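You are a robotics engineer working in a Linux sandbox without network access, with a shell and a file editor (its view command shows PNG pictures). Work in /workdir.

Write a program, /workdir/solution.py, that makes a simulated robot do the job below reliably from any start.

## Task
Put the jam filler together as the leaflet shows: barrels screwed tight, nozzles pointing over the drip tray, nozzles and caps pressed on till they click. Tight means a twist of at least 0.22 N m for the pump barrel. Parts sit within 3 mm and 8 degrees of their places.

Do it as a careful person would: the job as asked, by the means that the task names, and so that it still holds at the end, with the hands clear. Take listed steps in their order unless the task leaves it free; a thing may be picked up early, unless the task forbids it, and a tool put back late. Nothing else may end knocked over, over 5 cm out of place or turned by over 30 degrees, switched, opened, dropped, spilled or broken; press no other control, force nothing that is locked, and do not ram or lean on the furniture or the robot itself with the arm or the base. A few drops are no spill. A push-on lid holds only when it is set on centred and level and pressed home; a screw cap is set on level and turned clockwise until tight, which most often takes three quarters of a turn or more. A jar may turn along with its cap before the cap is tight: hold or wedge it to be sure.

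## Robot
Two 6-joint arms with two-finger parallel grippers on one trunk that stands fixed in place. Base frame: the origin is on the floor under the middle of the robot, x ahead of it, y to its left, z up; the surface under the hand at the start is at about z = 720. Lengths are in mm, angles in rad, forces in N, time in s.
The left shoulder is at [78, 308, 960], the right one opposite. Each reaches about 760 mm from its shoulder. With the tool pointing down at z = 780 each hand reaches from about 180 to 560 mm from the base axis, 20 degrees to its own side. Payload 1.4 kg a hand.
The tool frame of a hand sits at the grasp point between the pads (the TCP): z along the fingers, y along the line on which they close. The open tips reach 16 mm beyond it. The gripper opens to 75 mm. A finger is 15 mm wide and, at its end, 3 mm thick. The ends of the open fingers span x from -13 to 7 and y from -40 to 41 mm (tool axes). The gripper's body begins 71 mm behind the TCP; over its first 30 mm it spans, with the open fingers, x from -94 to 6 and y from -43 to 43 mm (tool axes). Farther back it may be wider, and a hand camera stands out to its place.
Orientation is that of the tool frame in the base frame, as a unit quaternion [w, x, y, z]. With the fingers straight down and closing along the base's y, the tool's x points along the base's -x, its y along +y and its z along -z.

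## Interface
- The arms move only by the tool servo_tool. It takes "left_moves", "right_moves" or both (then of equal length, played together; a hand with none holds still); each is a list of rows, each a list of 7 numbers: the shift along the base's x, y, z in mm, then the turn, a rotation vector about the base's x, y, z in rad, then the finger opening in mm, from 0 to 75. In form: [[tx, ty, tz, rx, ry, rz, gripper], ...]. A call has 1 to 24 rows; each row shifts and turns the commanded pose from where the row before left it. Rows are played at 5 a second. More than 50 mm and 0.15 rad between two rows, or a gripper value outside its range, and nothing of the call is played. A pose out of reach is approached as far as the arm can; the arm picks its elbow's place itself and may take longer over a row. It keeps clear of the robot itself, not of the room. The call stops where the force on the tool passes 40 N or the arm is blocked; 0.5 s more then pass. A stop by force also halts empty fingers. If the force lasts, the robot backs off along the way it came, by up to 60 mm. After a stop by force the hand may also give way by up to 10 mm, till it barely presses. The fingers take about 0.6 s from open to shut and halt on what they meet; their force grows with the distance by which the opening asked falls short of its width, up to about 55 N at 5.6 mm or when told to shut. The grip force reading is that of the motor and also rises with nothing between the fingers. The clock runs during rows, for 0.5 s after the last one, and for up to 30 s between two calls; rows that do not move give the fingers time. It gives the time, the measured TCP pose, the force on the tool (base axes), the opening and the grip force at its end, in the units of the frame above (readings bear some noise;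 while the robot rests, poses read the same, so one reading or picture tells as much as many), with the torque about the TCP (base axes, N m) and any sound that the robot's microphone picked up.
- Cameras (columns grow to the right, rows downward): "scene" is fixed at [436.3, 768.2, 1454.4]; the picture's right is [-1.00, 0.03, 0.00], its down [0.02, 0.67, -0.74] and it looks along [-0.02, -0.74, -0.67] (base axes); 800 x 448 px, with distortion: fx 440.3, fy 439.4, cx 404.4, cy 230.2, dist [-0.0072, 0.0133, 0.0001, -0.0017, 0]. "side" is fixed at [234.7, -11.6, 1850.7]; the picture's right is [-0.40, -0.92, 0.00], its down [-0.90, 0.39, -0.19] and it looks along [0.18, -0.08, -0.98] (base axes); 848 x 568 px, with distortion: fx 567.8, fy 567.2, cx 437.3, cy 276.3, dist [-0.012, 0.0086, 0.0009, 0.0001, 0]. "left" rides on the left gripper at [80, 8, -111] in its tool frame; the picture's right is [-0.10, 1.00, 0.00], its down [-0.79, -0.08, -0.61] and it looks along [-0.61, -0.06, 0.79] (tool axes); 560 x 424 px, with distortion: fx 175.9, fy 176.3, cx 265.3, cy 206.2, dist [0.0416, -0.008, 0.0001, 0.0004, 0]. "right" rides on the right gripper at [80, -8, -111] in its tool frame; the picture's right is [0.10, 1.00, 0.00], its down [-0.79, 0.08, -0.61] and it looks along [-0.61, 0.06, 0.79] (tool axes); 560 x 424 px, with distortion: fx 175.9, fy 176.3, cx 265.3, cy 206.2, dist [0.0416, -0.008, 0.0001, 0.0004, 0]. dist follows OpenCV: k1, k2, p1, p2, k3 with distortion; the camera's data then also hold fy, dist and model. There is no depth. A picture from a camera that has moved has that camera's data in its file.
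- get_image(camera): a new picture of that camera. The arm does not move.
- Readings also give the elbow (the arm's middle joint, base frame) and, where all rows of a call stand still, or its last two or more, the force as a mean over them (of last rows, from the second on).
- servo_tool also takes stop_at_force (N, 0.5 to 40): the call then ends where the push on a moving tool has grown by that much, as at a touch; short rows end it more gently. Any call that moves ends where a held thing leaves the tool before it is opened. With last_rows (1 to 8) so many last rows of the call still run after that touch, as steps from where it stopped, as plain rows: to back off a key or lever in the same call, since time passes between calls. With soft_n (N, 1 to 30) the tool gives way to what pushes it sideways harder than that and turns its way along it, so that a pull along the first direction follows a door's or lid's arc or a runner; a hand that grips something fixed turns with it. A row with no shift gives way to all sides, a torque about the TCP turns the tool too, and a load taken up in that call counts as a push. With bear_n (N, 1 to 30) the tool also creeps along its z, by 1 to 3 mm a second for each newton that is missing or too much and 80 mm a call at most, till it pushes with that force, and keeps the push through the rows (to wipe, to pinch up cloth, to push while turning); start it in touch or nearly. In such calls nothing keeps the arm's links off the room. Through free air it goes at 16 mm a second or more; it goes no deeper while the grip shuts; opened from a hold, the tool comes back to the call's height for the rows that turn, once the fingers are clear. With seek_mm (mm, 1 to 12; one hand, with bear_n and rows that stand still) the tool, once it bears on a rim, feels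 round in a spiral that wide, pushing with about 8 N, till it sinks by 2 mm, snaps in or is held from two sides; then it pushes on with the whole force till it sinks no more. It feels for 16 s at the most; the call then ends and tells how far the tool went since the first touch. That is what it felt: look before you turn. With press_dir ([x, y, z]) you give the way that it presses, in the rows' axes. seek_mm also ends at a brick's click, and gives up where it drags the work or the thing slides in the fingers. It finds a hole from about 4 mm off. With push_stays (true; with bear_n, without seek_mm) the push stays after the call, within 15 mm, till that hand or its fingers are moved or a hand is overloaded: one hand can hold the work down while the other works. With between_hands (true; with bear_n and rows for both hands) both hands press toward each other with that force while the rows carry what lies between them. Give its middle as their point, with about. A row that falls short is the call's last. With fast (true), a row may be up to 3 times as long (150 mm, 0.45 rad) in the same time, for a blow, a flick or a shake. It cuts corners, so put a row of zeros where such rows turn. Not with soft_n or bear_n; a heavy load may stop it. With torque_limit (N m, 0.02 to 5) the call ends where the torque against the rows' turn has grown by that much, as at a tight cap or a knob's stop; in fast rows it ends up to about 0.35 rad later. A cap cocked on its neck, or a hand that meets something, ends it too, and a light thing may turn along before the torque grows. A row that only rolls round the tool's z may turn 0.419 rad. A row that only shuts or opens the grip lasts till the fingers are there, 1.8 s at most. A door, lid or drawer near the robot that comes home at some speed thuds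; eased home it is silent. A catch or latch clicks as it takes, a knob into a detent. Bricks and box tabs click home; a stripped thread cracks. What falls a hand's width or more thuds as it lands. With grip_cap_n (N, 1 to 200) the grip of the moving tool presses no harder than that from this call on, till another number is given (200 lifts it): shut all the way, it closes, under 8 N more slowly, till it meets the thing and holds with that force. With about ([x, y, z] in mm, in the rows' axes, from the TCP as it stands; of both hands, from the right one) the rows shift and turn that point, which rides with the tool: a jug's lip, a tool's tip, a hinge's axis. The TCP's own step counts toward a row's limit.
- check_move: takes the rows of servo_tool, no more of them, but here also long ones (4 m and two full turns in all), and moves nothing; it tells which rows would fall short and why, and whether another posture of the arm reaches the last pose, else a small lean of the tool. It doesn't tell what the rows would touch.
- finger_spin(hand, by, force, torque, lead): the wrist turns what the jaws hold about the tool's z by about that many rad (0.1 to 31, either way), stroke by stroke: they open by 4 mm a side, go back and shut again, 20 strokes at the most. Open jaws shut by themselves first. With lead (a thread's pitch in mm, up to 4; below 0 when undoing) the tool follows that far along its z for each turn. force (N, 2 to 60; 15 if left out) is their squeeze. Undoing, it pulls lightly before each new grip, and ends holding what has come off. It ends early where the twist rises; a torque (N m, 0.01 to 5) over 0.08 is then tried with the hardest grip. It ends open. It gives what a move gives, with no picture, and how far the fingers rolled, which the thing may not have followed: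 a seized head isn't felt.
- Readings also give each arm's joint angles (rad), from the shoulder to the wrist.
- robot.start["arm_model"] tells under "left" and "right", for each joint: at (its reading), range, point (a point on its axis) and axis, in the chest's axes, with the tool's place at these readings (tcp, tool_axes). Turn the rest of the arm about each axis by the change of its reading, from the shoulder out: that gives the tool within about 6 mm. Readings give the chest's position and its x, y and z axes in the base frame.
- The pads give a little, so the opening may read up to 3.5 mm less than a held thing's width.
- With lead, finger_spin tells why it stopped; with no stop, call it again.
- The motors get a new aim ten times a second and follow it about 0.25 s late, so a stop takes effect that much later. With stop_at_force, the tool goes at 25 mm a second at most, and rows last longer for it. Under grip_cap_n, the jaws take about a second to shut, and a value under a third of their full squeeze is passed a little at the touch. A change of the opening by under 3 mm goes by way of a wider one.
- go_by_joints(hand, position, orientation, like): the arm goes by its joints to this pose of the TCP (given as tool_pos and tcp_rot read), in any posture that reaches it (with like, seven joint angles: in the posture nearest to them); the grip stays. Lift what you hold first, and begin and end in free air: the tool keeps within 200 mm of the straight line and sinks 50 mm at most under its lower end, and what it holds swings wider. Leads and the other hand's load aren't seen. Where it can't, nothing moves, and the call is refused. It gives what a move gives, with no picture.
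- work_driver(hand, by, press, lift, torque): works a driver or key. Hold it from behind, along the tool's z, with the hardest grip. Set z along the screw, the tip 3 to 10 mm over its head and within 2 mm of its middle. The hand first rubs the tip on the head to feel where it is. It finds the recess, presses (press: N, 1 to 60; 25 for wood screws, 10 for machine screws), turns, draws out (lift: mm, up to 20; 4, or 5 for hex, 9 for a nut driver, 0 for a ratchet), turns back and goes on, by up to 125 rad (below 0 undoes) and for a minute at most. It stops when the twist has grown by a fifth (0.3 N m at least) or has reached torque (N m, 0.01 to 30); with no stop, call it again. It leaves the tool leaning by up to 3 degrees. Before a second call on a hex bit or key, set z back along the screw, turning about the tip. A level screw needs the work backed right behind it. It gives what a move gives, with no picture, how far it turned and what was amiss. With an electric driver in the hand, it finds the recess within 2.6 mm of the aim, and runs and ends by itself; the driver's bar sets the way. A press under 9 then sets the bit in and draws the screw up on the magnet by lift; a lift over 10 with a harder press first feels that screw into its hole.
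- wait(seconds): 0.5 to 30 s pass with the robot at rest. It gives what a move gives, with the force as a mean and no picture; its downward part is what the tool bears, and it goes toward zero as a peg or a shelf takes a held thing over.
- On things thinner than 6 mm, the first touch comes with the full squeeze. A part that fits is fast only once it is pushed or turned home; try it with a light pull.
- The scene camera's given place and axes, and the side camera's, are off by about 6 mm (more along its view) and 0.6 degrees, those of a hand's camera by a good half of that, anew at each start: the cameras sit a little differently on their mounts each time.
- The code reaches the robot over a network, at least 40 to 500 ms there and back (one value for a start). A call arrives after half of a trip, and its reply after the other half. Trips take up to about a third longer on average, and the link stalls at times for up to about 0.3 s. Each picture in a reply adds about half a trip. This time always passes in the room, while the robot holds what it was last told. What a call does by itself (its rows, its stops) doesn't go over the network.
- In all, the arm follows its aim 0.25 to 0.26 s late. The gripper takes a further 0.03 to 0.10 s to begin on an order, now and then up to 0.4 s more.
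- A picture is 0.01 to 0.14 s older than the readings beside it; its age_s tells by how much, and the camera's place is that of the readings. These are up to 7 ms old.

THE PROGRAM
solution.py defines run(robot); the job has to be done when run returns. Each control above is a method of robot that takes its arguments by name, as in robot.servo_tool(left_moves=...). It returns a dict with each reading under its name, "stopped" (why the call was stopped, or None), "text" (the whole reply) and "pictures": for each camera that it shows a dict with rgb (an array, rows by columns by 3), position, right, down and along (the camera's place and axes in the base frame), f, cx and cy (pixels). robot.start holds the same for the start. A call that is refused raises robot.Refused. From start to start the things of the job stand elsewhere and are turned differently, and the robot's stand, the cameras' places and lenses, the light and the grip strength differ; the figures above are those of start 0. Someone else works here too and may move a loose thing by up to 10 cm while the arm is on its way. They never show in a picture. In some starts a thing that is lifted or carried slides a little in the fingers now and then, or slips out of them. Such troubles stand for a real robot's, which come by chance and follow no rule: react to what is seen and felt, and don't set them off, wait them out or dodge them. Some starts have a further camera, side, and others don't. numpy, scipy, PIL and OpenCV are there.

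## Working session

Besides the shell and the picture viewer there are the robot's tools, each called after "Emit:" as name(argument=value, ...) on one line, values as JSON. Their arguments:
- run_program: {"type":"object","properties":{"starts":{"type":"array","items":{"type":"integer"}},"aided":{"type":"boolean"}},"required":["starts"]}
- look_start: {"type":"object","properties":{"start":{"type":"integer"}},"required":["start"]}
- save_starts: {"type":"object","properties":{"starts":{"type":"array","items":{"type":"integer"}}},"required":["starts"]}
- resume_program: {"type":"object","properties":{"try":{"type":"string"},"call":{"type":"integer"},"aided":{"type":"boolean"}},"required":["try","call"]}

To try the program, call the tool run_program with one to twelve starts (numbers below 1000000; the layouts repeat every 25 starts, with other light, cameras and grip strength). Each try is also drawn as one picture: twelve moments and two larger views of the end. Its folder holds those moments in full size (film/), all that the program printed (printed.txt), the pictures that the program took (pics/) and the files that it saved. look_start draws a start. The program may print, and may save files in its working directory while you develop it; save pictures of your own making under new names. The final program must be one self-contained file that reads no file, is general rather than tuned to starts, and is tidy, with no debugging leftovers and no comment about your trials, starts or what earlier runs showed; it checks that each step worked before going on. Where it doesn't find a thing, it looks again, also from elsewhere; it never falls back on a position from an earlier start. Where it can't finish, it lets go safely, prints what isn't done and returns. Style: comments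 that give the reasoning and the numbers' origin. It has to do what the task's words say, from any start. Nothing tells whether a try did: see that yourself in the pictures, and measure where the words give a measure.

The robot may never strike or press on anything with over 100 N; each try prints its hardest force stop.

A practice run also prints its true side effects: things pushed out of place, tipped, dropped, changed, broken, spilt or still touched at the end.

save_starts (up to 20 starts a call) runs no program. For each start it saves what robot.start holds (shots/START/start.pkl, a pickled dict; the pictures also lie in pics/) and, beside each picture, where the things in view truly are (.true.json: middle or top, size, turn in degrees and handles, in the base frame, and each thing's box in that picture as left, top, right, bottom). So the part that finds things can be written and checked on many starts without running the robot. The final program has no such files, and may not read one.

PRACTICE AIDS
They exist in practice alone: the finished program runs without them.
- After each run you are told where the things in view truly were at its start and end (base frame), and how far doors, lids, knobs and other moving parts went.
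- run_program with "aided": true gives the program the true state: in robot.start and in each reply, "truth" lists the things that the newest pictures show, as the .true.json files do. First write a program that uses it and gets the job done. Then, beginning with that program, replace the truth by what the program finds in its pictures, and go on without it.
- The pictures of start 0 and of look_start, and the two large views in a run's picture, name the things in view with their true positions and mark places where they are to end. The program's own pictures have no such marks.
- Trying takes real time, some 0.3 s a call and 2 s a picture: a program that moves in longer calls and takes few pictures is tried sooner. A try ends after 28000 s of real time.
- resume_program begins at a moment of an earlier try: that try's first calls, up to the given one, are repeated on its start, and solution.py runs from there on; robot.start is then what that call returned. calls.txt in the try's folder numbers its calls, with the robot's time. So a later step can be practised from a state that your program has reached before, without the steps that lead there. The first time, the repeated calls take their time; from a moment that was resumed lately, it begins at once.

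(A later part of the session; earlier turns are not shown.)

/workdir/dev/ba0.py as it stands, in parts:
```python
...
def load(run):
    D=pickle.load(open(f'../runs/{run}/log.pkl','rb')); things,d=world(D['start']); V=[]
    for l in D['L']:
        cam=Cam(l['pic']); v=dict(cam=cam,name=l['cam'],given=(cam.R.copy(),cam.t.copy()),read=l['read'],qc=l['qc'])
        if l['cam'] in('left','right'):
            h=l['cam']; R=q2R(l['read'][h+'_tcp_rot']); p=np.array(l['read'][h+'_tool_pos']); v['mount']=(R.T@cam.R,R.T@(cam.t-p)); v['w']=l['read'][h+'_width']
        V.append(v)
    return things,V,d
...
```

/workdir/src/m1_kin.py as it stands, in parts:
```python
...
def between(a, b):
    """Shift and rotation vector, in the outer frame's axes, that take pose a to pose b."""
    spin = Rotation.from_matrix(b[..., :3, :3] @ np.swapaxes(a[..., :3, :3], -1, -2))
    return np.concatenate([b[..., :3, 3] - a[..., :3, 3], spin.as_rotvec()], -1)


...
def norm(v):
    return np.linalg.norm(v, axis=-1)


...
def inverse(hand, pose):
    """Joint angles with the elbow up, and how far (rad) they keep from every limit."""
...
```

```bash
cd /workdir; for s in 113 115 122; do echo "=== $s"; awk '/### 3 valve/{p=1} /== cp 5/{p=0} p' runs/020_start$s/log.txt | grep -v "vantage\|trace\|find " | head -48 | cut -c1-210; done
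```

```text
=== 113
111 ### 3 valve right tilt 15 cost 2.2 at [434.5  68.4 720.5]
118     home 2 [[-0.3, 1.2, -1.4]] [-0.4  0.6 -1.5]
123   brought t167 off[-1.4  2. ] z93.0 lean[-0.1 -0.1] part 17/1.00 filler 0.78/238 L0 F[-0.2, -0.3, 0.4] w12.1  | d[-4.2 -3.3] z93 tilt1
127     home 2 [[0.7, 0.1, -0.8]] [ 0.5 -0.2 -1.3]
128    SLID valve 17/0.51>26/0.62 [  8.3  -0.4 -10.9   0.    1.9  -0.1] d[4.1 2.6] z70 tilt1
128   by hand t170 off[-10.  -6.] z78.6 lean[1.7 1. ] part 26/0.62 filler 0.80/240 L0 F[-2.8, -1.6, 0.6] w12.1  | d[4.1 2.6] z70 tilt1
136     home 8 [[6.7, 3.1, 1.1]] [7. 7. 6.]
136   aimed t178 off[-6.7 -3. ] z67.5 lean[0.7 0.4] part 26/0.62 filler 0.80/240 L0 F[1.0, -0.1, -2.5] w12.1  | d[4.  0.7] z57 tilt1
138   pushed t181 off[-7.2 -3.4] z60.0 lean[0.3 0.1] part 26/0.62 filler 0.80/240 L0 F[-1.3, -1.6, 0.5] w12.1  | d[4.5 1.1] z51 tilt1
141   lowered t184 off[-7.4 -3.2] z58.3 lean[0.3 0.1] part 26/0.62 filler 0.80/240 L0 F[-5.0, -5.0, 5.8] w12.1  | d[4.7 0.9] z50 tilt1
143   LOW held valve part 23/0.36 filler 0.79/238 L0 d[4.7 2.7] z51 tilt1
143   rested t184 off[-7.3 -5.3] z59.6 lean[1.4 0.8] part 23/0.36 filler 0.79/238 L0 F[-2.4, -1.7, -0.4] w12.1  | d[4.7 2.7] z51 tilt1
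145   LOW held valve part 25/0.24 filler 0.79/233 L0 d[5.  2.7] z58 tilt1
153     home 8 [[6.5, 4.3, 1.8]] [7.  7.  6.5]
154   LOW held valve part 24/0.27 filler 0.79/232 L0 d[4.7 2.4] z58 tilt1
154   by hand t193 off[-6.8 -4.8] z66.8 lean[-0.8 -0.1] part 24/0.27 filler 0.79/232 L0 F[-2.7, -2.1, -3.2] w12.1  | d[4.7 2.4] z58 tilt1
162     home 8 [[-6.6, -4.4, -3.4]] [-7. -7. -7.]
162   aimed t200 off[6.7 4.4] z71.9 lean[-0.8 -0.9] part 24/0.27 filler 0.79/232 L0 F[-0.3, -0.4, 10.6] w12.1  | d[6.3 6.2] z67 tilt1
163   pushed t202 off[7.2 4.4] z69.6 lean[-0.6 -0.7] part 24/0.27 filler 0.79/232 L0 F[-0.5, 0.3, 22.5] w12.1  | d[5.7 6.2] z67 tilt1
165    SLID valve 21/0.35>27/0.75 [ -4.4   0.1   0.4  -0.3 -16.8   0. ] d[2.7 1.4] z67 tilt1
165   rested t203 off[12.8 11. ] z75.5 lean[-16.9 -11. ] part 27/0.75 filler 0.75/181 L0 F[-0.9, 0.5, 5.1] w12.1  | d[2.7 1.4] z67 tilt1
165 TROUBLE the right hand can't reach there [([481.0, -26.0, 797.0], [787.0, 808.0], 1), ([551.0, 122.0, 730.0], [720.0, 740.0], 0)]
178    SLID valve 27/0.40>22/0.70 [-3.5  0.1  3.7 -0.1 -3.   0. ] d[-4.  -0.7] z75 tilt21
178   brought t233 off[-1.1 -0.9] z85.6 lean[ 1.8 -3.4] part 22/0.70 filler 0.76/274 L0 F[0.4, 0.0, 1.2] w12.1  | d[-4.  -0.7] z75 tilt21
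182     home 2 [[1.1, 0.1, -1.3]] [ 0.6 -0.  -0.9]
183   by hand t236 off[-1.8  0.2] z70.3 lean[0.3 0.1] part 22/0.51 filler 0.76/273 L0 F[-3.5, -3.4, 1.0] w12.1  | d[-4.  -2.3] z60 tilt24
184     home 1 [[0.1, 0.2, 1.2]] [ 0.6 -0.  -0.9]
184   aimed t238 off[-0.1 -0.2] z67.3 lean[ 0.1 -0.1] part 22/0.51 filler 0.76/273 L0 F[-0.7, -0.8, -0.8] w12.1  | d[-4.7 -0.9] z56 tilt24
187   pushed t241 off[ 0.9 -1.3] z60.1 lean[-0.4  0.5] part 22/0.51 filler 0.76/273 L0 F[0.0, 3.6, 10.8] w12.1  | d[-5.6  0.1] z50 tilt25
188   lowered t242 off[ 1.  -0.9] z60.9 lean[-0.6  0.6] part 22/0.51 filler 0.76/273 L0 F[-0.5, 1.4, 7.0] w12.1  | d[-5.7 -0.4] z50 tilt25
190    SLID valve 23/0.65>19/0.82 [ 2.8 -0.  -1.4  0.1 20.6 -0. ] d[-3.7 -1.3] z50 tilt25
190   rested t243 off[ 1.4 -3.4] z63.5 lean[-9.1 20.7] part 19/0.82 filler 0.73/278 L0 F[-0.1, -0.3, 1.4] w12.1  | d[-3.7 -1.3] z50 tilt25
192    SLID valve 19/0.24>20/0.73 [ 2.7  0.  -0.2 -0.2  2.3  0.2] d[-6.1  2.9] z64 tilt3
196     home 4 [[-0.4, 1.2, -1.0]] [-0.7  4.5 -0.2]
197    SLID valve 20/0.46>26/0.63 [ 4.6  0.2 -5.9  0.1  1.9 -0.1] d[-7.6  9.1] z65 tilt2
197   by hand t249 off[ 4.1 -9.4] z75.7 lean[-1.4  2.3] part 26/0.63 filler 0.76/237 L0 F[2.8, 0.8, 1.4] w12.1  | d[-7.6  9.1] z65 tilt2
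205     home 8 [[-2.6, 9.5, 0.7]] [-7.  7.  0.]
205   aimed t257 off[ 2.5 -9.5] z67.8 lean[-0.3  1.6] part 26/0.63 filler 0.76/237 L0 F[-0.4, -6.7, 0.1] w12.1  | d[-7.2  7.3] z57 tilt1
207   pushed t259 off[ 2.1 -9.2] z60.0 lean[-0.1  1.5] part 26/0.63 filler 0.76/237 L0 F[2.3, -4.4, 4.0] w12.1  | d[-6.9  7.1] z50 tilt1
209   lowered t261 off[ 1.9 -9.1] z59.6 lean[-0.1  1.5] part 26/0.63 filler 0.76/237 L0 F[2.6, -3.2, 7.2] w12.1  | d[-6.7  7. ] z50 tilt1
211   LOW held valve part 26/0.19 filler 0.69/232 L0 d[-7.9  8.9] z50 tilt2
211   rested t262 off[  3.5 -11.1] z61.4 lean[-0.8  2.4] part 26/0.19 filler 0.69/232 L0 F[4.1, 0.6, 2.7] w12.1  | d[-7.9  8.9] z50 tilt2
213   LOW held valve part 27/0.29 filler 0.74/233 L0 d[-8.   8.7] z58 tilt2
221     home 8 [[-2.7, 9.6, -0.9]] [-7.   7.  -0.3]
222    SLID valve 25/0.31>18/0.57 [-7.7  0.  10.2  0.1 -3.2 -0. ] d[-4.3 -0.6] z61 tilt1
222   by hand t271 off[-0.4 -0.6] z63.1 lean[ 1.  -2.9] part 18/0.57 filler 0.74/230 L0 F[-1.6, -6.2, -0.5] w12.1  | d[-4.3 -0.6] z61 tilt1
230     home 8 [[0.0, -0.5, -0.7]] [ 4.1 -1.2 -3.6]
230   aimed t278 off[-0.   0.5] z69.2 lean[ 0.1 -0.2] part 18/0.57 filler 0.74/230 L0 F[-4.3, -2.0, 3.1] w12.1  | d[-6.5  1.9] z67 tilt3
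=== 115
124 ### 3 valve left tilt 0 cost 2.1 at [302.8 331.7 721. ]
132     home 2 [[0.6, 0.5, 0.2]] [ 0.1  0.6 -0.6]
137   brought t215 off[0.7 0.9] z91.8 lean[-0.6  0.1] part 14/0.75 filler 0.79/236 L0 F[-0.3, 0.2, 0.8] w12.2  | d[2.6 2.5] z92 tilt1
139    SLID valve 14/0.51>16/0.63 [-3.4 -0.3  1.8  0.3 -6.9  0. ] d[0.9 3.6] z77 tilt1
141     home 2 [[0.0, 1.3, -1.1]] [-1.6  0.7  0. ]
142   by hand t219 off[ 0.3 -1.4] z70.4 lean[-0.3  0.7] part 16/0.57 filler 0.84/249 L0 F[1.5, 0.7, 0.3] w12.2  | d[0.9 3.7] z70 tilt8
145     home 3 [[0.3, 0.0, -0.7]] [-1.1  1.7 -1.2]
145   aimed t222 off[-0.3 -0. ] z69.2 lean[0.2 0.1] part 16/0.57 filler 0.84/249 L0 F[-0.2, 0.3, 0.7] w12.2  | d[0.4 3.4] z70 tilt9
146   pushed t223 off[-3.1  0.4] z62.8 lean[ 0.6 -0.1] part 16/0.57 filler 0.84/249 L0 F[5.0, -1.6, 10.4] w12.2  | d[0.1 4.1] z64 tilt9
148   rested t224 off[-5.4  1.7] z65.8 lean[ 2.7 -0.9] part 17/0.71 filler 0.79/209 L0 F[0.8, 0.7, 3.4] w12.2  | d[2. 3.] z64 tilt9
152     home 2 [[1.2, 0.6, -0.0]] [ 0.7  0.  -0.2]
153    SLID valve 16/0.52>27/0.63 [ 11.   -0.4 -13.2   0.5   3.9  -0. ] d[10.1  0. ] z69 tilt7
153   by hand t228 off[-9.5  2.6] z85.2 lean[ 3.4 -0.6] part 27/0.63 filler 0.79/226 L0 F[0.3, 0.2, 1.0] w12.2  | d[10.1  0. ] z69 tilt7
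161     home 8 [[5.0, -1.4, 1.3]] [ 7.  -4.7  0.2]
161   aimed t236 off[-5.   1.4] z67.2 lean[ 0.  -0.2] part 27/0.63 filler 0.79/226 L0 F[2.3, -1.6, -1.2] w12.2  | d[9.2 1.1] z52 tilt4
162   pushed t237 off[-5.7  1. ] z65.3 lean[ 0.  -0.2] part 27/0.63 filler 0.79/226 L0 F[-0.6, -0.7, 8.4] w12.2  | d[9.8 1.5] z52 tilt4
164   LOW held valve part 28/0.26 filler 0.77/253 L0 d[10.5  0.4] z52 tilt4
164   rested t238 off[-6.  2.] z67.3 lean[-1.4  0.5] part 28/0.26 filler 0.77/253 L0 F[-4.1, 1.6, -0.2] w12.2  | d[10.5  0.4] z52 tilt4
174     home 8 [[4.1, -0.8, 0.3]] [ 7.  -5.8 -1.9]
175   by hand t246 off[-5.5  1.7] z69.4 lean[ 0.3 -0.3] part 27/0.51 filler 0.80/257 L0 F[-6.3, 2.2, -1.6] w12.2  | d[9.6 0.8] z52 tilt7
183     home 8 [[5.4, -0.6, 0.2]] [ 7.  -7.  -1.6]
183   aimed t254 off[-5.4  0.6] z68.3 lean[ 0.  -0.1] part 27/0.51 filler 0.80/257 L0 F[-0.4, 0.0, -1.5] w12.2  | d[9.6 1.9] z51 tilt7
184   pushed t255 off[-5.6  1.3] z66.4 lean[ 0.1 -0.1] part 27/0.51 filler 0.80/257 L0 F[1.4, 0.7, 9.8] w12.2  | d[9.8 1.2] z51 tilt7
185   sought t272 off[-6.2  0.4] z66.1 lean[-1.2 -0.1] part 27/0.51 filler 0.80/257 L0 F[0.3, 1.3, 7.9] w12.2  | d[10.6  2.1] z51 tilt6
187   LOW held valve part 25/0.45 filler 0.75/233 L0 d[10.   0.6] z51 tilt6
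187   rested t273 off[-5.6  1.9] z67.7 lean[-1.9  0.1] part 25/0.45 filler 0.75/233 L0 F[0.7, 1.2, 8.4] w12.2  | d[10.   0.6] z51 tilt6
190    SLID valve 29/0.45>35/0.57 [  6.1  -0.  -12.9  -0.   -3.   -0. ] 
192 TROUBLE the left hand met something [([641.0, 201.0, 730.0], [720.0, 740.0], 0), ([465.0, 160.0, 784.0], [771.0, 797.0], 12)]
202    weak barrel 68/0.41 d[4.  2.8] z0 tilt0
202 TROUBLE the valve can't be set in as it is held [([641.0, 201.0, 730.0], [720.0, 740.0], 0), ([345.0, 331.0, 939.0], [928.0, 951.0], 5)]
211    weak barrel 122/0.39 d[4.1 2.8] z0 tilt0
211 TROUBLE there is no room to put the valve down [([641.0, 201.0, 730.0], [720.0, 740.0], 0), ([438.0, 114.0, 906.0], [893.0, 918.0], 9)]
222 TROUBLE the valve can't be set in as it is held [([641.0, 201.0, 730.0], [720.0, 740.0], 0), ([246.0, 334.0, 969.0], [959.0, 980.0], 1)]
233    weak barrel 122/0.39 d[4.1 2.8] z0 tilt0
233 TROUBLE there is no room to put the valve down [([641.0, 201.0, 730.0], [720.0, 740.0], 0), ([435.0, 112.0, 908.0], [895.0, 921.0], 9)]
244 TROUBLE the valve can't be set in as it is held [([641.0, 201.0, 730.0], [720.0, 740.0], 0), ([245.0, 334.0, 970.0], [960.0, 981.0], 1)]
255    weak barrel 122/0.38 d[4.1 2.8] z0 tilt0
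255 TROUBLE there is no room to put the valve down [([641.0, 201.0, 730.0], [720.0, 740.0], 0), ([437.0, 112.0, 907.0], [894.0, 919.0], 9)]
266 TROUBLE the valve can't be set in as it is held [([641.0, 201.0, 730.0], [720.0, 740.0], 0), ([245.0, 334.0, 970.0], [959.0, 980.0], 1)]
269 END 3 cpu 52.431198698
=== 122
115 ### 3 valve left tilt 15 cost 2.2 at [441.7 427.5 720.4]
124     home 3 [[1.3, 0.4, -0.1]] [ 1.1  1.9 -1.9]
129   brought t176 off[-1.8  4.4] z89.2 lean[ 0.1 -0.6] part 17/1.00 filler 0.61/223 L0 F[0.1, -0.5, 0.6] w12.0  | d[8.1 5.6] z89 tilt1
139     home 8 [[4.2, -2.2, 1.5]] [ 0.7 -0.7  0.3]
140   by hand t185 off[-3.7  2.4] z66.1 lean[ 0.5 -0.2] part 17/0.76 filler 0.62/224 L0 F[4.8, -1.8, 1.5] w12.0  | d[9.  5.5] z66 tilt2
148     home 8 [[-0.4, 0.5, -2.0]] [ 2.1 -1.   0.5]
148   aimed t192 off[ 0.4 -0.5] z70.5 lean[-0.4  0.1] part 17/0.76 filler 0.62/224 L0 F[-2.5, 0.1, 0.2] w12.0  | d[9.1 6.4] z71 tilt1
150   pushed t195 off[-2.6  0.1] z64.2 lean[ 0.2 -0.2] part 17/0.76 filler 0.62/224 L0 F[1.4, -0.7, 11.0] w12.0  | d[9.9 6.8] z66 tilt1
152   rested t196 off[0.5 0.8] z65.8 lean[-1.   0.3] part 17/0.62 filler 0.60/229 L0 F[-3.2, 1.5, -0.4] w12.0  | d[8.2 6.1] z66 tilt1
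162     home 8 [[-2.5, -0.0, -1.8]] [-1.  -1.  -2.1]
163   LOW held valve part 17/0.43 filler 0.65/230 L0 d[8.5 5.5] z71 tilt2
163   by hand t205 off[0.9 0.7] z70.6 lean[-0.2  0. ] part 17/0.43 filler 0.65/230 L0 F[-5.1, 2.0, -0.5] w12.0  | d[8.5 5.5] z71 tilt2
171     home 8 [[2.5, -1.1, 0.8]] [ 0.2 -0.1 -2. ]
171   aimed t212 off[-2.5  1.2] z67.7 lean[ 0.5 -0.2] part 17/0.43 filler 0.65/230 L0 F[-3.8, 0.8, 0.3] w12.0  | d[8.8 6. ] z67 tilt2
172   pushed t214 off[-1.8  0.9] z65.0 lean[ 0.2 -0.1] part 17/0.43 filler 0.65/230 L0 F[-3.4, 1.5, 6.7] w12.0  | d[9.1 6.3] z66 tilt2
174   rested t215 off[0.5 0.4] z65.1 lean[-0.6  0.4] part 17/0.67 filler 0.61/229 L0 F[0.9, -0.5, 0.1] w12.0  | d[7.9 6. ] z65 tilt2
177     home 1 [[0.1, 0.5, -2.7]] [0. 0. 0.]
178   by hand t218 off[0.3 0.4] z73.0 lean[-0.1  0.2] part 17/0.84 filler 0.64/226 L0 F[-3.7, 1.3, 0.0] w12.0  | d[7.8 6.5] z73 tilt2
186     home 8 [[-5.6, 1.8, -2.4]] [-5.1  2.4 -2.9]
186   aimed t225 off[ 5.6 -1.8] z70.9 lean[-1.2  0.5] part 17/0.84 filler 0.64/226 L0 F[-2.8, 0.9, 1.2] w12.0  | d[2.7 7.6] z64 tilt2
187   pushed t227 off[-2.2  0. ] z67.6 lean[ 0.1 -0.2] part 17/0.84 filler 0.64/226 L0 F[2.6, -0.4, 12.3] w12.0  | d[7.2 7.9] z66 tilt3
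188    stop stopped in row 3 (left hand): the force on the tool passed its limit at 60 N (the readings
188   sought t232 off[11.4 -4. ] z75.5 lean[-2.   0.4] part 17/0.84 filler 0.64/226 L0 F[0.2, 0.1, -1.1] w12.0  | d[-0.   8.8] z75 tilt2
189    stop stopped in row 1 (left hand): the force on the tool passed its limit at 40 N (the readings
190   rested t233 off[ 3.8 -0.4] z63.9 lean[ 0.  -0.4] part 17/0.58 filler 0.51/238 L1 F[2.7, -1.0, -1.3] w12.0  | d[6.  7.9] z63 tilt3
197     home 4 [[-0.2, -0.3, -1.1]] [-0.8 -0.2 -0.4]
198   by hand t240 off[ 1.8 -0.6] z72.6 lean[-0.4  0.1] part 17/0.68 filler 0.59/227 L0 F[-4.2, 2.7, 0.2] w12.0  | d[7.7 7.8] z72 tilt3
205     home 7 [[0.5, 0.1, 0.5]] [-1.4 -0.5 -0.5]
205   aimed t246 off[-0.5 -0.1] z68.0 lean[-0.1  0.1] part 17/0.68 filler 0.59/227 L0 F[2.8, -1.0, 0.6] w12.0  | d[7.9 8.3] z66 tilt4
206   pushed t248 off[ 0.1 -1.4] z57.0 lean[-0.1  0.3] part 17/0.68 filler 0.59/227 L0 F[6.1, -2.1, 0.1] w12.0  | d[9.3 8.6] z54 tilt4
206   lowered t248 off[ 0.1 -1.4] z57.0 lean[-0.1  0.3] part 17/0.68 filler 0.59/227 L0 F[6.1, -2.1, 0.1] w12.0  | d[9.3 8.6] z54 tilt4
208   rested t249 off[ 3.  -0.7] z54.9 lean[-0.3  0.5] part 10/0.85 filler 0.66/228 L1 F[-1.8, 0.4, -0.8] w12.0  | d[8.2 6.2] z55 tilt3
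211    valve 0.91 0.0
211   left 14/0.91 t252 off[ 0.3 -0.4] z45.6 lean[-0.1 -0.1] part 14/0.64 filler 0.67/240 L1   | d[8.7 6.5] z45 tilt0
211 == cp 4
211 ### 4 valve left tilt 30 cost 2.7 at [505.1 327.5 720.3]
218     home 2 [[0.8, 0.7, 0.3]] [0.8 1.2 0.1]
223   brought t268 off[0.2 8.1] z82.2 lean[ 1.  -1.3] part 17/0.94 filler 0.64/235 L0 F[5.2, -3.2, -1.1] w11.8  | d[9.5 6.3] z82 tilt1
227     home 2 [[0.1, -0.8, -1.5]] [ 0.4 -1.2 -0.7]
228   by hand t271 off[1.7 1.3] z71.6 lean[-0.2 -0.2] part 17/0.89 filler 0.70/229 L0 F[0.2, 0.4, 1.2] w11.8  | d[9.6 5.9] z72 tilt1
231     home 3 [[-0.1, -0.6, -0.2]] [ 0.8 -2.4 -0.7]
231   aimed t274 off[0.1 0.6] z68.7 lean[-0.1 -0.1] part 17/0.89 filler 0.70/229 L0 F[-0.7, 1.2, 0.0] w11.8  | d[10.2  6.5] z68 tilt1
232   pushed t276 off[-0.1 -0.3] z60.0 lean[-0.1  0.2] part 17/0.89 filler 0.70/229 L0 F[-2.2, 1.6, 1.5] w11.8  | d[9.3 6.4] z60 tilt1
233   lowered t277 off[-0.1 -0. ] z57.5 lean[-0.1  0.2] part 17/0.89 filler 0.70/229 L0 F[0.9, -1.1, 0.6] w11.8  | d[9.3 5.1] z56 tilt1
235   rested t278 off[ 0.4 -0.3] z54.4 lean[-0.2  0.3] part 7/0.77 filler 0.66/246 L0 F[5.4, -2.2, -0.5] w11.8  | d[9.2 6.3] z54 tilt1
238    valve 0.91 0.0
238   left 13/0.91 t280 off[0.3 0.3] z44.7 lean[-0.1  0.1] part 13/0.54 filler 0.75/226 L0   | d[9.4 4.5] z45 tilt0
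```

```bash
cd /workdir; cat > dev/t15.py <<'E'
from util import *
import glob
def moves(run):
    f=open(glob.glob(f'/workdir/runs/{run}*')[0]+'/moves.pkl','rb'); L=[]
    try:
        while 1: L.append(pickle.load(f))
    except Exception: pass
    return L
if __name__=='__main__':
    for n,h,way,before,read,t,F,st,opt,w in moves(sys.argv[1]):
        if int(sys.argv[2])<=n<=int(sys.argv[3]):
            qc0,qc1,q0,q1=(inverse(h,p)[0]*1000 for p in (way[0],way[-1],before[0],read))
            f=lambda v:' '.join('%6.1f'%x for x in v)
            print(n,'A' if before[2] else ' ','dcmd',f(qc1-qc0),'| dq',f(q1-q0),'| lag',f(qc1-q1),'F',F)
E
cd dev; python t15.py 020_start122 128 206
```

```text
128   dcmd  717.3  505.5 -1096.2  611.2  -12.6  -73.8 | dq  720.7  513.3 -1128.7  653.6   -8.5  -61.6 | lag   -0.9   -7.2   26.8  -25.9   -6.0  -11.6 F [0.1, -0.5, 0.6]
130   dcmd    3.0   23.7    5.7  -32.9   -4.9    4.7 | dq    1.3   23.1   16.6  -37.9   -2.2   -0.4 | lag    0.8   -6.5   16.0  -20.8   -8.7   -6.6 F [1.5, -0.6, -0.4]
132   dcmd    0.5   15.3  -15.6    4.7   -2.7   -0.1 | dq    1.0   16.8  -21.3  -12.4   -3.1    1.1 | lag    0.3   -8.0   21.6   -3.7   -8.3   -7.8 F [-4.5, 1.7, -0.9]
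133   dcmd    0.0   -3.6   10.2   -1.7   -3.7   -3.6 | dq   -0.3   -3.2   24.3   -5.5   -4.8   -1.1 | lag    0.6   -8.4    7.5    0.0   -7.1  -10.3 F [1.8, -0.7, 0.0]
134   dcmd    0.1   -2.2   -0.3    0.6   -1.5   -3.1 | dq    1.9   -1.7   -9.0    1.9   -3.4   -6.2 | lag   -1.2   -8.9   16.2   -1.3   -5.2   -7.2 F [-3.6, 2.2, -0.4]
135   dcmd   -0.8   -1.5    3.5   -0.3    0.1   -0.4 | dq   -1.2   -1.5    9.1    2.7    0.4    1.1 | lag   -0.9   -8.9   10.6   -4.3   -5.5   -8.7 F [4.7, -1.1, 0.0]
136   dcmd   -0.3   -0.9   -0.4   -1.5   -0.1   -0.9 | dq   -1.2   -1.9    6.1   -4.2   -0.4   -1.2 | lag    0.1   -7.8    4.1   -1.6   -5.3   -8.4 F [5.7, -1.8, -0.3]
137   dcmd    0.2   -0.0   -3.1    0.4    0.0   -0.3 | dq    0.1   -0.5   -3.7    6.2   -0.6   -1.8 | lag    0.1   -7.4    4.7   -7.4   -4.6   -7.0 F [4.5, -2.3, -1.2]
138   dcmd    0.1    0.2   -1.4   -2.4    0.3    0.4 | dq    1.0   -3.5  -16.8   -4.5    0.3    2.2 | lag   -0.7   -3.7   20.2   -5.3   -4.7   -8.7 F [-5.5, 2.3, -0.4]
139   dcmd   -0.3    1.9    6.2   -0.2    0.2   -0.6 | dq   -1.3   -3.0   32.5    1.7    0.7   -2.3 | lag    0.3    1.1   -6.2   -7.2   -5.1   -7.0 F [4.8, -1.8, 1.5]
141   dcmd   -0.1    9.5  -22.8    9.4   -0.4   -0.4 | dq    0.1    4.2  -24.5   -6.4    0.3    1.2 | lag    0.2    6.5   -4.5    8.6   -5.8   -8.7 F [-5.5, 2.3, 0.0]
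142   dcmd    0.0    4.2   -3.2    6.5   -0.4   -0.5 | dq   -1.0   16.2  -27.6   23.6   -2.4   -2.2 | lag    1.2   -5.5   19.9   -8.5   -3.8   -7.0 F [2.4, -1.2, -0.6]
143   dcmd    0.5   -3.0    9.2   -4.1    0.7    0.5 | dq   -0.5   -4.9   20.6   -5.4    0.6    1.8 | lag    2.1   -3.6    8.5   -7.2   -3.7   -8.3 F [3.7, -1.8, -0.6]
144   dcmd    0.6   -1.0    0.3   -1.8    0.4   -0.3 | dq    0.1   -0.8    1.5   -0.8    0.0    0.1 | lag    2.7   -3.8    7.2   -8.2   -3.3   -8.7 F [3.3, -2.1, -0.2]
145   dcmd    0.6   -0.6   -0.7   -1.4    0.4   -0.4 | dq    0.6    0.1   -0.9    0.9    0.2    0.6 | lag    2.7   -4.5    7.5  -10.5   -3.1   -9.6 F [2.4, -1.6, -0.1]
146   dcmd    0.3   -0.6   -0.2   -1.8    0.3   -0.6 | dq    3.0   -0.1    3.2   -1.3   -0.1   -1.4 | lag    0.0   -5.0    4.0  -11.1   -2.7   -8.9 F [5.3, -1.0, 1.3]
147   dcmd   -1.1   -0.6   -1.6   -1.3    0.4   -0.0 | dq   -0.8   -0.5    0.5   -0.0   -0.2   -0.7 | lag   -0.3   -5.1    1.9  -12.3   -2.1   -8.2 F [0.1, -0.3, -0.1]
148   dcmd   -0.8   -0.4   -1.8   -1.3    0.5    0.3 | dq   -0.5  -11.4    8.9  -11.6    2.3    0.8 | lag   -0.6    5.9   -8.8   -2.0   -3.9   -8.6 F [-2.5, 0.1, 0.2]
149   dcmd   -0.6    8.6   24.4  -30.0   -0.5   -0.1 | dq    0.3    0.7   21.5  -11.7    0.3   -1.3 | lag   -1.4   13.9   -5.9  -20.3   -4.7   -7.3 F [0.2, 0.4, 6.1]
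150   dcmd   -0.1    1.6    9.0  -10.4    0.0   -0.0 | dq    0.9   -0.0    2.0   -1.9   -0.0   -1.1 | lag   -2.4   15.6    1.0  -28.7   -4.6   -6.3 F [1.4, -0.7, 11.0]
151   dcmd    2.4  -15.6   -1.0   28.7    4.6    6.3 | dq   -0.2   -2.2   -1.3   -5.0   -0.5    1.4 | lag    0.2    2.2    1.3    5.0    0.5   -1.4 F [-3.2, 1.5, -0.4]
153   dcmd   -0.5   39.1 -114.6   86.3   -1.3    4.6 | dq   -0.7   23.1  -85.2   66.3   -0.8   -0.2 | lag    0.4   18.3  -28.1   25.0   -0.0    3.4 F [-5.1, 2.5, -0.4]
155   dcmd   -0.1    5.7    7.5  -16.8   -0.2    1.7 | dq    0.6   20.2  -22.8    8.6   -1.0   -1.2 | lag   -0.3    3.8    2.2   -0.4    0.8    6.2 F [-5.1, 2.0, 0.2]
156   dcmd   -0.3    1.5    1.5   -0.3    0.4    2.7 | dq    0.1    5.3   -6.2   -0.9    2.9    3.6 | lag   -0.7    0.0    9.9    0.2   -1.7    5.4 F [-5.9, 2.5, 0.1]
157   dcmd   -0.3   -0.8    4.1    0.0   -0.9    1.1 | dq   -0.8   -5.2   24.4   -5.2   -2.7   -2.0 | lag   -0.2    4.4  -10.4    5.4    0.0    8.4 F [5.9, -2.0, 1.8]
158   dcmd   -0.0    1.5   -6.5    2.5    0.3    2.0 | dq    0.6    2.1  -24.1    3.8    0.9    0.1 | lag   -0.8    3.9    7.2    4.1   -0.6   10.3 F [-3.2, 1.3, 0.4]
159   dcmd   -0.3    0.6    4.4    0.8   -0.2    1.9 | dq   -1.9   12.3  -19.5   17.0   -2.1   -1.6 | lag    0.7   -7.8   31.1  -12.1    1.3   13.8 F [-4.5, 2.2, -0.1]
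160   dcmd    0.5   -4.7   12.5   -6.3    0.8    2.6 | dq    0.6  -10.7   35.9  -10.5    2.3    3.0 | lag    0.6   -1.9    7.7   -8.0   -0.2   13.4 F [4.3, -2.4, 2.8]
161   dcmd    0.2   -0.4   -2.4   -2.1   -0.2    1.2 | dq   -0.3   -9.3   18.1  -10.9    0.8    3.6 | lag    1.1    7.0  -12.9    0.9   -1.2   11.1 F [4.8, -1.6, 1.8]
162   dcmd    0.3    3.9  -10.9    3.0   -0.6   -0.4 | dq   -1.1    1.2  -16.1   -5.7   -0.3    4.5 | lag    2.5    9.7   -7.7    9.6   -1.6    6.2 F [-5.1, 2.0, -0.5]
164   dcmd    0.3    2.4    2.1   -5.2   -0.2   -0.4 | dq    1.0   14.8  -22.0   11.1   -0.3    1.0 | lag    1.8   -2.7   16.4   -6.7   -1.4    4.7 F [0.4, 0.1, 0.7]
165   dcmd    0.1   -3.9    9.1   -4.0   -0.2   -2.1 | dq    1.5   -2.9   22.1  -17.2   -0.2   -0.5 | lag    0.4   -3.6    3.4    6.5   -1.4    3.1 F [6.0, -2.5, 1.1]
166   dcmd   -0.6   -2.7   -0.3    3.8   -0.1   -1.9 | dq   -0.2    0.5   -2.3    1.7   -0.1   -0.2 | lag   -0.0   -6.8    5.4    8.6   -1.4    1.5 F [1.8, -0.2, -1.2]
167   dcmd   -0.5   -2.9    0.4    2.9   -0.1   -1.8 | dq    0.3   -9.9   12.8   -0.3    1.8    0.4 | lag   -0.9    0.2   -6.9   11.8   -3.3   -0.8 F [6.2, -1.7, -0.1]
168   dcmd   -0.7    1.4   -5.1    3.1   -0.9   -2.0 | dq   -0.3   -0.7   -8.6    9.3   -0.1   -0.3 | lag   -1.2    2.3   -3.4    5.6   -4.1   -2.5 F [-2.7, -0.3, -0.5]
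169   dcmd   -0.6    1.8   -1.2   -0.9   -0.8   -1.9 | dq   -0.9   -2.2   -7.4    1.1   -1.0   -1.1 | lag   -0.9    6.3    2.8    3.5   -3.9   -3.3 F [-5.1, 1.5, 0.1]
170   dcmd   -0.2    2.8    2.0   -1.4   -0.4   -1.5 | dq    0.2    2.0    6.4    3.9    0.2    0.5 | lag   -1.3    7.1   -1.6   -1.8   -4.4   -5.3 F [0.6, -0.2, 0.6]
171   dcmd   -0.3    1.8   -0.7   -3.1   -0.5   -1.7 | dq   -1.1    0.0    9.1   -5.1   -1.0   -1.0 | lag   -0.5    8.9  -11.3    0.2   -3.9   -6.0 F [-3.8, 0.8, 0.3]
172   dcmd    0.1    3.3   30.1  -37.1   -0.0   -1.3 | dq    0.3   -3.4   17.8  -18.3    0.4   -1.7 | lag   -0.6   15.6    1.0  -18.6   -4.4   -5.6 F [-3.4, 1.5, 6.7]
173   dcmd    0.6  -15.6   -1.0   18.6    4.4    5.6 | dq    0.6   10.3  -28.0    7.0   -2.2    0.5 | lag   -0.6  -10.3   28.0   -7.0    2.2   -0.5 F [0.9, -0.5, 0.1]
175   dcmd    2.3   53.1 -144.3   99.2    1.6   -1.0 | dq    2.0   41.2  -98.2   87.8    1.5    0.5 | lag   -0.3    1.6  -18.1    4.3    2.3   -2.0 F [4.8, -0.7, -0.4]
177   dcmd    1.9    1.5   10.2  -24.4    1.8    1.5 | dq    0.8    0.5  -10.6  -14.6    0.3    2.0 | lag    0.7    2.5    2.7   -5.4    3.7   -2.6 F [-3.7, 1.3, 0.0]
179   dcmd    1.0    4.0   -0.2   -3.8   -0.6   -0.4 | dq    1.6   10.2  -17.6   -1.0   -0.6   -0.7 | lag    0.2   -3.7   20.1   -8.2    3.7   -2.3 F [-2.9, 1.6, 0.0]
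180   dcmd   -0.1   -4.0   16.0   -4.7    1.6   -1.0 | dq    0.7   -2.5   26.5    5.1    1.5   -0.3 | lag   -0.7   -5.2    9.6  -18.0    3.9   -3.0 F [4.1, -2.2, 0.8]
181   dcmd   -0.5   -2.5    9.0   -7.9    1.0   -0.9 | dq   -0.5   -7.9   12.3  -14.9   -0.3    1.1 | lag   -0.7    0.1    6.3  -11.0    5.1   -5.1 F [4.7, -1.5, 2.4]
182   dcmd   -0.3   -0.2    1.8   -2.5    1.1   -1.4 | dq   -0.4    0.4   -8.0   -2.5    1.4   -1.0 | lag   -0.6   -0.5   16.1  -11.0    4.8   -5.5 F [-5.4, 1.8, 0.2]
183   dcmd   -0.2    0.3    5.1   -0.5    0.5   -1.0 | dq   -1.3   -0.7    9.7   -9.1   -0.1    0.7 | lag    0.6    0.6   11.4   -2.5    5.3   -7.2 F [-1.4, 1.0, 0.3]
184   dcmd    0.4    0.2    2.3    2.6    0.5   -1.3 | dq   -0.8   -1.3   13.7  -11.9    1.1   -4.9 | lag    1.7    2.1    0.0   12.0    4.7   -3.6 F [5.3, -1.9, 1.3]
185   dcmd    0.7    0.4   -1.9    7.3   -0.0    0.9 | dq    2.0    1.8   -3.2    1.8    2.3   -0.3 | lag    0.3    0.8    1.3   17.5    2.4   -2.4 F [5.5, -1.9, 0.5]
186   dcmd   -0.3   -0.7   -1.7    6.9   -1.0    1.0 | dq   -1.3   -1.2  -11.3    1.8   -2.5    0.6 | lag    1.3    1.3   11.0   22.6    3.9   -2.0 F [-2.8, 0.9, 1.2]
187   dcmd    0.2   -0.4   43.6  -32.0    0.1    0.7 | dq    2.9  -14.9   43.4    0.3    2.1    1.4 | lag   -1.4   15.8   11.2   -9.7    1.9   -2.6 F [2.6, -0.4, 12.3]
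188   dcmd    0.0    0.0    0.0    0.0    0.0    0.0 | dq   -0.7   47.1 -119.2   38.2    5.4   -0.4 | lag   -0.6  -31.4  130.4  -48.0   -3.5   -2.2 F [0.2, 0.1, -1.1]
189 A dcmd    0.0    0.0    0.0    0.0    0.0    0.0 | dq   -2.0   20.8   11.5  -14.1   -1.4   -1.3 | lag    2.0  -20.8  -11.5   14.1    1.4    1.3 F [2.7, -1.0, -1.3]
191 A dcmd   -1.4  -51.5   51.5   -9.4   -2.1   13.5 | dq   -2.3  -39.8   19.3   -5.8    0.0    1.2 | lag    0.9  -11.7   32.2   -3.5   -2.1   12.3 F [4.6, -2.3, -0.8]
194   dcmd   -1.3   -7.4   14.0   -3.4   -3.2   -5.9 | dq   -2.8   -5.5   15.6   -2.3   -1.8   -0.5 | lag   -0.9    5.6  -23.3    7.6   -5.3    1.1 F [4.4, -2.8, -0.1]
195   dcmd   -0.4    2.0   -7.8    3.1   -2.2    0.9 | dq   -0.8   -5.5   -9.7   -7.5   -2.6   -0.8 | lag   -0.4   13.1  -21.4   18.2   -4.9    2.9 F [-4.4, 2.2, -0.2]
196   dcmd    0.0    4.4   -3.7    6.3   -1.0    1.4 | dq    0.5   14.3  -20.8   16.3   -1.7   -1.2 | lag   -0.9    3.2   -4.2    8.1   -4.1    5.4 F [-4.4, 0.8, -1.0]
197   dcmd   -0.2   -2.7    7.4   -1.3   -0.1    2.1 | dq   -1.7  -12.6   24.8   -8.4   -2.7    1.2 | lag    0.5   13.1  -21.6   15.2   -1.6    6.3 F [-4.2, 2.7, 0.2]
199   dcmd   -1.5   -8.9   26.6  -19.5   -1.0   -1.8 | dq    0.0    4.0    5.4    3.2    2.3    2.0 | lag   -1.1    0.3   -0.4   -7.5   -4.9    2.6 F [2.7, -1.1, 0.6]
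200   dcmd   -0.1   -2.5    5.2   -7.6   -0.4   -0.1 | dq   -0.1    0.0    3.4   -5.3    0.3   -0.1 | lag   -1.1   -2.3    1.4   -9.7   -5.6    2.6 F [3.5, -1.6, 2.6]
201   dcmd   -0.1   -2.5    3.4   -5.2   -0.5    0.0 | dq   -1.0    0.5   -2.7   -0.4   -2.0   -1.1 | lag   -0.2   -5.3    7.5  -14.5   -4.1    3.7 F [4.5, -2.4, 1.9]
202   dcmd    0.4   -2.8    4.7   -4.9    0.5    0.6 | dq   -1.7   15.1  -32.3    5.2   -0.2    0.4 | lag    1.9  -23.1   44.6  -24.6   -3.4    3.9 F [2.0, -0.3, -0.4]
203   dcmd    1.2   -9.5   19.9   -6.3    0.6    0.5 | dq    1.9  -28.1   64.4  -30.3   -0.7    0.0 | lag    1.1   -4.5    0.1   -0.6   -2.1    4.4 F [4.8, -1.8, 0.0]
204   dcmd    0.4    1.3   -4.6    6.1    1.0    0.5 | dq    0.4  -12.5    5.6  -11.8   -1.4   -2.1 | lag    1.1    9.3  -10.0   17.3    0.2    7.1 F [-5.8, 1.9, 0.3]
205   dcmd    0.2    7.4   -9.8   11.5    1.6    1.7 | dq    0.2    7.3   -0.9   12.3    1.5    2.7 | lag    1.1    9.4  -19.0   16.5    0.3    6.1 F [2.8, -1.0, 0.6]
206   dcmd    0.0   -1.1   39.4  -38.5    0.1    0.2 | dq    1.1    7.5   29.2  -37.1   -1.3    3.3 | lag    0.0    0.8   -8.8   15.2    1.7    3.0 F [6.1, -2.1, 0.1]
```

```bash
cd /workdir/dev; cat > t16.py <<'E'
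from t15 import *
import re
R=[]
for d in sorted(glob.glob('/workdir/runs/02*')):
    run=d.split('/')[-1]
    for n,h,way,before,read,t,F,st,opt,w in moves(run):
        step=between(way[0],way[-1])
        if len(way)==2 and norm(step[:3])<2.5 and not opt and not before[2] and abs(F[2])<6:
            q=inverse(h,read)[0]; e=between(before[0],read)[:3]
            R.append((int(run[-3:]),h=='left',q[2],norm(e),norm(F[:2]),norm(step[:3]),q[1],n))
R=np.array(R)
for lo,hi in zip([0,.5,.6,.7,.8,.9,1,1.2,1.4,1.7],[.5,.6,.7,.8,.9,1,1.2,1.4,1.7,3]):
    k=(R[:,2]>=lo)&(R[:,2]<hi)
    if k.sum(): print(lo,hi,k.sum(),'moved',np.percentile(R[k,3],[50,90,99]),'F',np.percentile(R[k,4],[50,90,99]),'cmd',np.percentile(R[k,5],[50,90]))
k=R[:,3]>R[:,5]+2.5
print(np.array2string(R[k][:,[0,1,2,3,5,7]],precision=2))
E
python t16.py
```

```text
0.5 0.6 16 moved [2.7 4.5 7.1] F [4.7 5.7 5.8] cmd [1.3 2. ]
0.6 0.7 35 moved [2.3 6.5 7.5] F [4.1 6.4 6.8] cmd [1.3 2. ]
0.7 0.8 154 moved [1.6 5.7 8.8] F [4.  5.9 6.2] cmd [0.9 1.6]
0.8 0.9 207 moved [1.8 4.8 6.4] F [3.4 5.7 6.7] cmd [1.  1.7]
0.9 1 290 moved [1.4 3.7 6.4] F [2.8 5.3 6.1] cmd [1.  1.7]
1 1.2 344 moved [1.2 3.1 6.5] F [2.8 5.1 6.7] cmd [0.9 1.6]
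1.2 1.4 229 moved [1.3 2.7 4.7] F [2.2 4.2 4.9] cmd [0.9 1.7]
1.4 1.7 144 moved [1.4 2.6 3.8] F [1.9 3.4 4.3] cmd [0.9 1.6]
1.7 3 219 moved [1.4 2.4 3.6] F [1.4 3.1 3.8] cmd [0.9 1.5]
[[112.     1.     1.7    3.86   0.74  48.  ]
 [112.     1.     1.71   3.57   0.    53.  ]
 [113.     0.     1.19   8.35   1.78 155.  ]
 [113.     0.     0.9    3.66   1.08 184.  ]
 [113.     1.     0.86   4.26   1.11 358.  ]
 [113.     1.     0.78   5.99   2.06 375.  ]
 [113.     1.     0.79   4.5    1.2  379.  ]
 [113.     1.     0.77   7.66   0.86 382.  ]
 [113.     1.     0.8    5.86   1.07 386.  ]
 [113.     1.     0.8    4.75   1.09 414.  ]
 [113.     1.     0.81   5.57   1.09 421.  ]
 [113.     1.     0.79   3.52   0.42 424.  ]
 [113.     1.     0.82   5.59   0.42 428.  ]
 [113.     1.     0.79   6.13   0.68 431.  ]
 [113.     0.     1.06   5.39   1.5  599.  ]
 [113.     0.     1.05   3.97   1.37 600.  ]
 [113.     0.     0.77   4.71   1.56 695.  ]
 [114.     0.     0.9    4.87   1.94  38.  ]
 [114.     0.     0.89   3.97   0.89  40.  ]
 [114.     0.     1.34   4.11   1.48 104.  ]
 [114.     0.     1.33   5.15   1.59 105.  ]
 [114.     1.     1.08   3.94   0.82 169.  ]
 [114.     1.     1.31   3.09   0.42 582.  ]
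 [114.     1.     0.94   4.11   0.65 612.  ]
 [114.     0.     0.91   4.85   0.81 647.  ]
 [116.     1.     0.9    4.17   1.46  62.  ]
 [116.     1.     1.21   5.72   1.65 151.  ]
 [116.     1.     1.22   3.49   0.42 156.  ]
 [116.     1.     1.2    4.36   1.18 157.  ]
 [116.     1.     1.13   6.82   1.97 310.  ]
 [116.     1.     1.12   5.87   0.36 312.  ]
 [116.     1.     1.03   2.89   0.2  392.  ]
 [116.     1.     1.26   3.64   0.97 402.  ]
 [116.     1.     1.28   2.7    0.   419.  ]
 [116.     1.     1.27   3.69   0.4  448.  ]
 [116.     1.     0.81   4.06   1.3  501.  ]
 [116.     1.     0.81   3.08   0.49 518.  ]
 [116.     1.     0.82   5.28   0.78 532.  ]
 [116.     1.     0.83   4.14   0.72 539.  ]
 [116.     1.     0.82   3.57   0.   542.  ]
 [116.     1.     1.13   3.8    0.4  587.  ]
 [116.     1.     1.14   4.56   1.11 589.  ]
 [116.     1.     1.13   3.35   0.59 593.  ]
 [116.     1.     1.07   4.34   1.61 660.  ]
 [116.     0.     0.85   6.25   2.21 745.  ]
 [116.     0.     0.86   6.88   1.87 762.  ]
 [116.     0.     0.88   5.16   1.16 764.  ]
 [116.     0.     0.87   4.16   1.49 766.  ]
 [116.     0.     0.89   4.97   1.21 768.  ]
 [116.     0.     0.88   5.49   1.23 769.  ]
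 [116.     0.     0.88   3.79   0.56 771.  ]
 [116.     1.     1.05   8.02   1.3  803.  ]
 [116.     1.     1.07   8.14   2.45 804.  ]
 [116.     1.     1.06   4.9    1.16 806.  ]
 [116.     1.     0.95   4.28   0.96 842.  ]
 [116.     1.     0.97   4.5    1.46 843.  ]
 [116.     1.     0.95   3.8    0.89 844.  ]
 [116.     1.     0.97   5.36   1.08 845.  ]
 [117.     0.     0.96   3.48   0.73  78.  ]
 [117.     1.     0.93   4.72   0.   271.  ]
 [117.     1.     1.01   5.12   0.   311.  ]
 [117.     1.     0.79   4.18   1.   373.  ]
 [117.     1.     1.31   2.99   0.16 388.  ]
 [117.     1.     0.76   4.92   2.28 391.  ]
 [117.     1.     0.74   2.9    0.   394.  ]
 [117.     1.     0.79   5.04   0.76 398.  ]
 [117.     1.     0.78   4.14   1.42 416.  ]
 [117.     1.     0.77   4.18   1.33 423.  ]
 [117.     1.     0.74   2.7    0.   429.  ]
 [117.     1.     0.8    4.55   0.44 440.  ]
 [117.     1.     0.82   3.99   0.77 447.  ]
 [117.     1.     1.09   2.92   0.38 481.  ]
 [117.     1.     0.78   4.68   1.22 608.  ]
 [117.     0.     0.62   6.76   1.19 639.  ]
 [117.     0.     0.64   7.64   2.   640.  ]
 [117.     0.     0.65   4.99   0.83 648.  ]
 [117.     1.     1.39   4.03   1.   698.  ]
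 [118.     0.     1.71   3.54   0.8   67.  ]
 [118.     1.     0.93   5.57   1.21 139.  ]
 [118.     1.     0.95   2.75   0.   211.  ]
 [119.     0.     1.48   3.71   0.74  40.  ]
 [121.     0.     1.09   3.57   0.46 101.  ]
 [121.     1.     0.82   3.56   0.9  214.  ]
 [121.     1.     0.77   2.61   0.   326.  ]
 [121.     1.     0.79   4.2    1.29 327.  ]
 [121.     1.     0.8    2.68   0.   368.  ]
 [121.     1.     0.82   2.93   0.4  372.  ]
 [121.     1.     0.94   3.66   0.   428.  ]
 [121.     0.     0.81   6.51   1.97 438.  ]
 [121.     0.     0.8    5.28   1.58 445.  ]
 [121.     0.     0.8    4.79   0.88 452.  ]
 [121.     0.     0.81   5.72   0.82 459.  ]
 [121.     0.     0.84   2.92   0.   462.  ]
 [121.     0.     0.81   3.85   0.77 466.  ]
 [121.     0.     0.81   5.78   0.8  473.  ]
 [121.     0.     0.82   6.22   0.53 480.  ]
 [121.     0.     0.81   3.35   0.76 487.  ]
 [121.     0.     0.85   2.6    0.   490.  ]
 [121.     0.     0.82   4.84   0.61 494.  ]
 [121.     1.     0.92   4.73   1.54 526.  ]
 [121.     1.     0.87   5.44   1.7  609.  ]
 [121.     1.     0.87   3.36   0.34 615.  ]
 [121.     0.     0.95   6.73   1.44 695.  ]
 [121.     0.     0.98   8.06   1.82 696.  ]
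 [121.     0.     0.95   4.94   0.65 701.  ]
 [121.     0.     0.7    6.93   1.9  759.  ]
 [121.     0.     0.73   6.89   1.32 760.  ]
 [121.     0.     0.71   8.38   1.65 762.  ]
 [121.     0.     0.75   7.24   0.91 765.  ]
 [121.     1.     0.98   6.85   2.41 792.  ]
 [121.     1.     0.99   4.51   0.79 794.  ]
 [121.     1.     0.98   3.85   0.91 795.  ]
 [122.     0.     0.96   6.39   2.1   92.  ]
 [122.     0.     0.97   5.48   1.99  93.  ]
 [122.     1.     0.72   6.68   1.95 133.  ]
 [122.     1.     0.71   4.19   1.28 134.  ]
 [122.     1.     0.72   3.39   0.81 135.  ]
 [122.     1.     0.7    8.89   0.97 138.  ]
 [122.     1.     0.71   8.68   2.43 141.  ]
 [122.     1.     0.7    4.41   1.27 143.  ]
 [122.     1.     0.72   4.4    1.21 148.  ]
 [122.     1.     0.65   5.59   1.16 157.  ]
 [122.     1.     0.62   7.23   1.23 158.  ]
 [122.     1.     0.64   6.22   1.24 160.  ]
 [122.     1.     0.64   6.56   1.69 162.  ]
 [122.     1.     0.64   4.35   0.81 165.  ]
 [122.     1.     0.64   3.68   0.69 169.  ]
 [122.     1.     0.55   3.21   0.57 182.  ]
 [122.     1.     0.56   4.48   1.36 186.  ]
 [122.     1.     0.57   7.61   1.31 195.  ]
 [122.     1.     0.55   4.37   0.58 202.  ]
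 [122.     1.     0.61   4.67   2.   203.  ]
 [122.     1.     0.62   6.31   0.71 204.  ]
 [122.     1.     0.62   5.5    2.1  205.  ]
 [122.     1.     0.77   7.03   1.64 254.  ]
 [122.     1.     0.79   5.47   1.7  255.  ]
 [122.     1.     0.78   6.45   0.91 257.  ]
 [122.     1.     0.8    5.12   2.01 258.  ]
 [122.     1.     0.79   4.07   0.93 262.  ]
 [122.     1.     0.78   3.29   0.47 265.  ]
 [122.     1.     0.83   3.03   0.   272.  ]
 [123.     0.     1.74   2.99   0.41  69.  ]
 [123.     1.     1.22   3.65   0.87 274.  ]
 [123.     1.     1.09   3.41   0.   356.  ]
 [123.     1.     1.1    3.29   0.   377.  ]
 [123.     0.     0.99   4.23   1.42 459.  ]
 [123.     1.     0.93   3.79   1.06 605.  ]
 [123.     1.     1.04   3.05   0.   611.  ]
 [123.     0.     0.7    4.11   0.99 631.  ]
 [123.     0.     0.71   3.86   0.75 633.  ]
 [123.     0.     0.7    8.88   1.42 635.  ]
 [123.     0.     0.74   7.47   1.66 637.  ]
 [123.     0.     0.72   6.2    1.36 639.  ]
 [123.     0.     0.94   3.81   1.04 704.  ]
 [123.     0.     0.95   3.83   0.73 712.  ]
 [123.     0.     1.15   4.32   0.88 752.  ]
 [123.     0.     0.87   6.43   2.08 781.  ]
 [123.     0.     0.89   5.02   1.32 783.  ]
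 [123.     0.     0.9    3.14   0.45 791.  ]
 [123.     0.     0.88   5.51   1.01 792.  ]
 [123.     1.     0.97   5.68   1.45 840.  ]
 [123.     1.     0.99   4.09   1.52 842.  ]
 [124.     1.     1.12   6.18   1.78 156.  ]]
```

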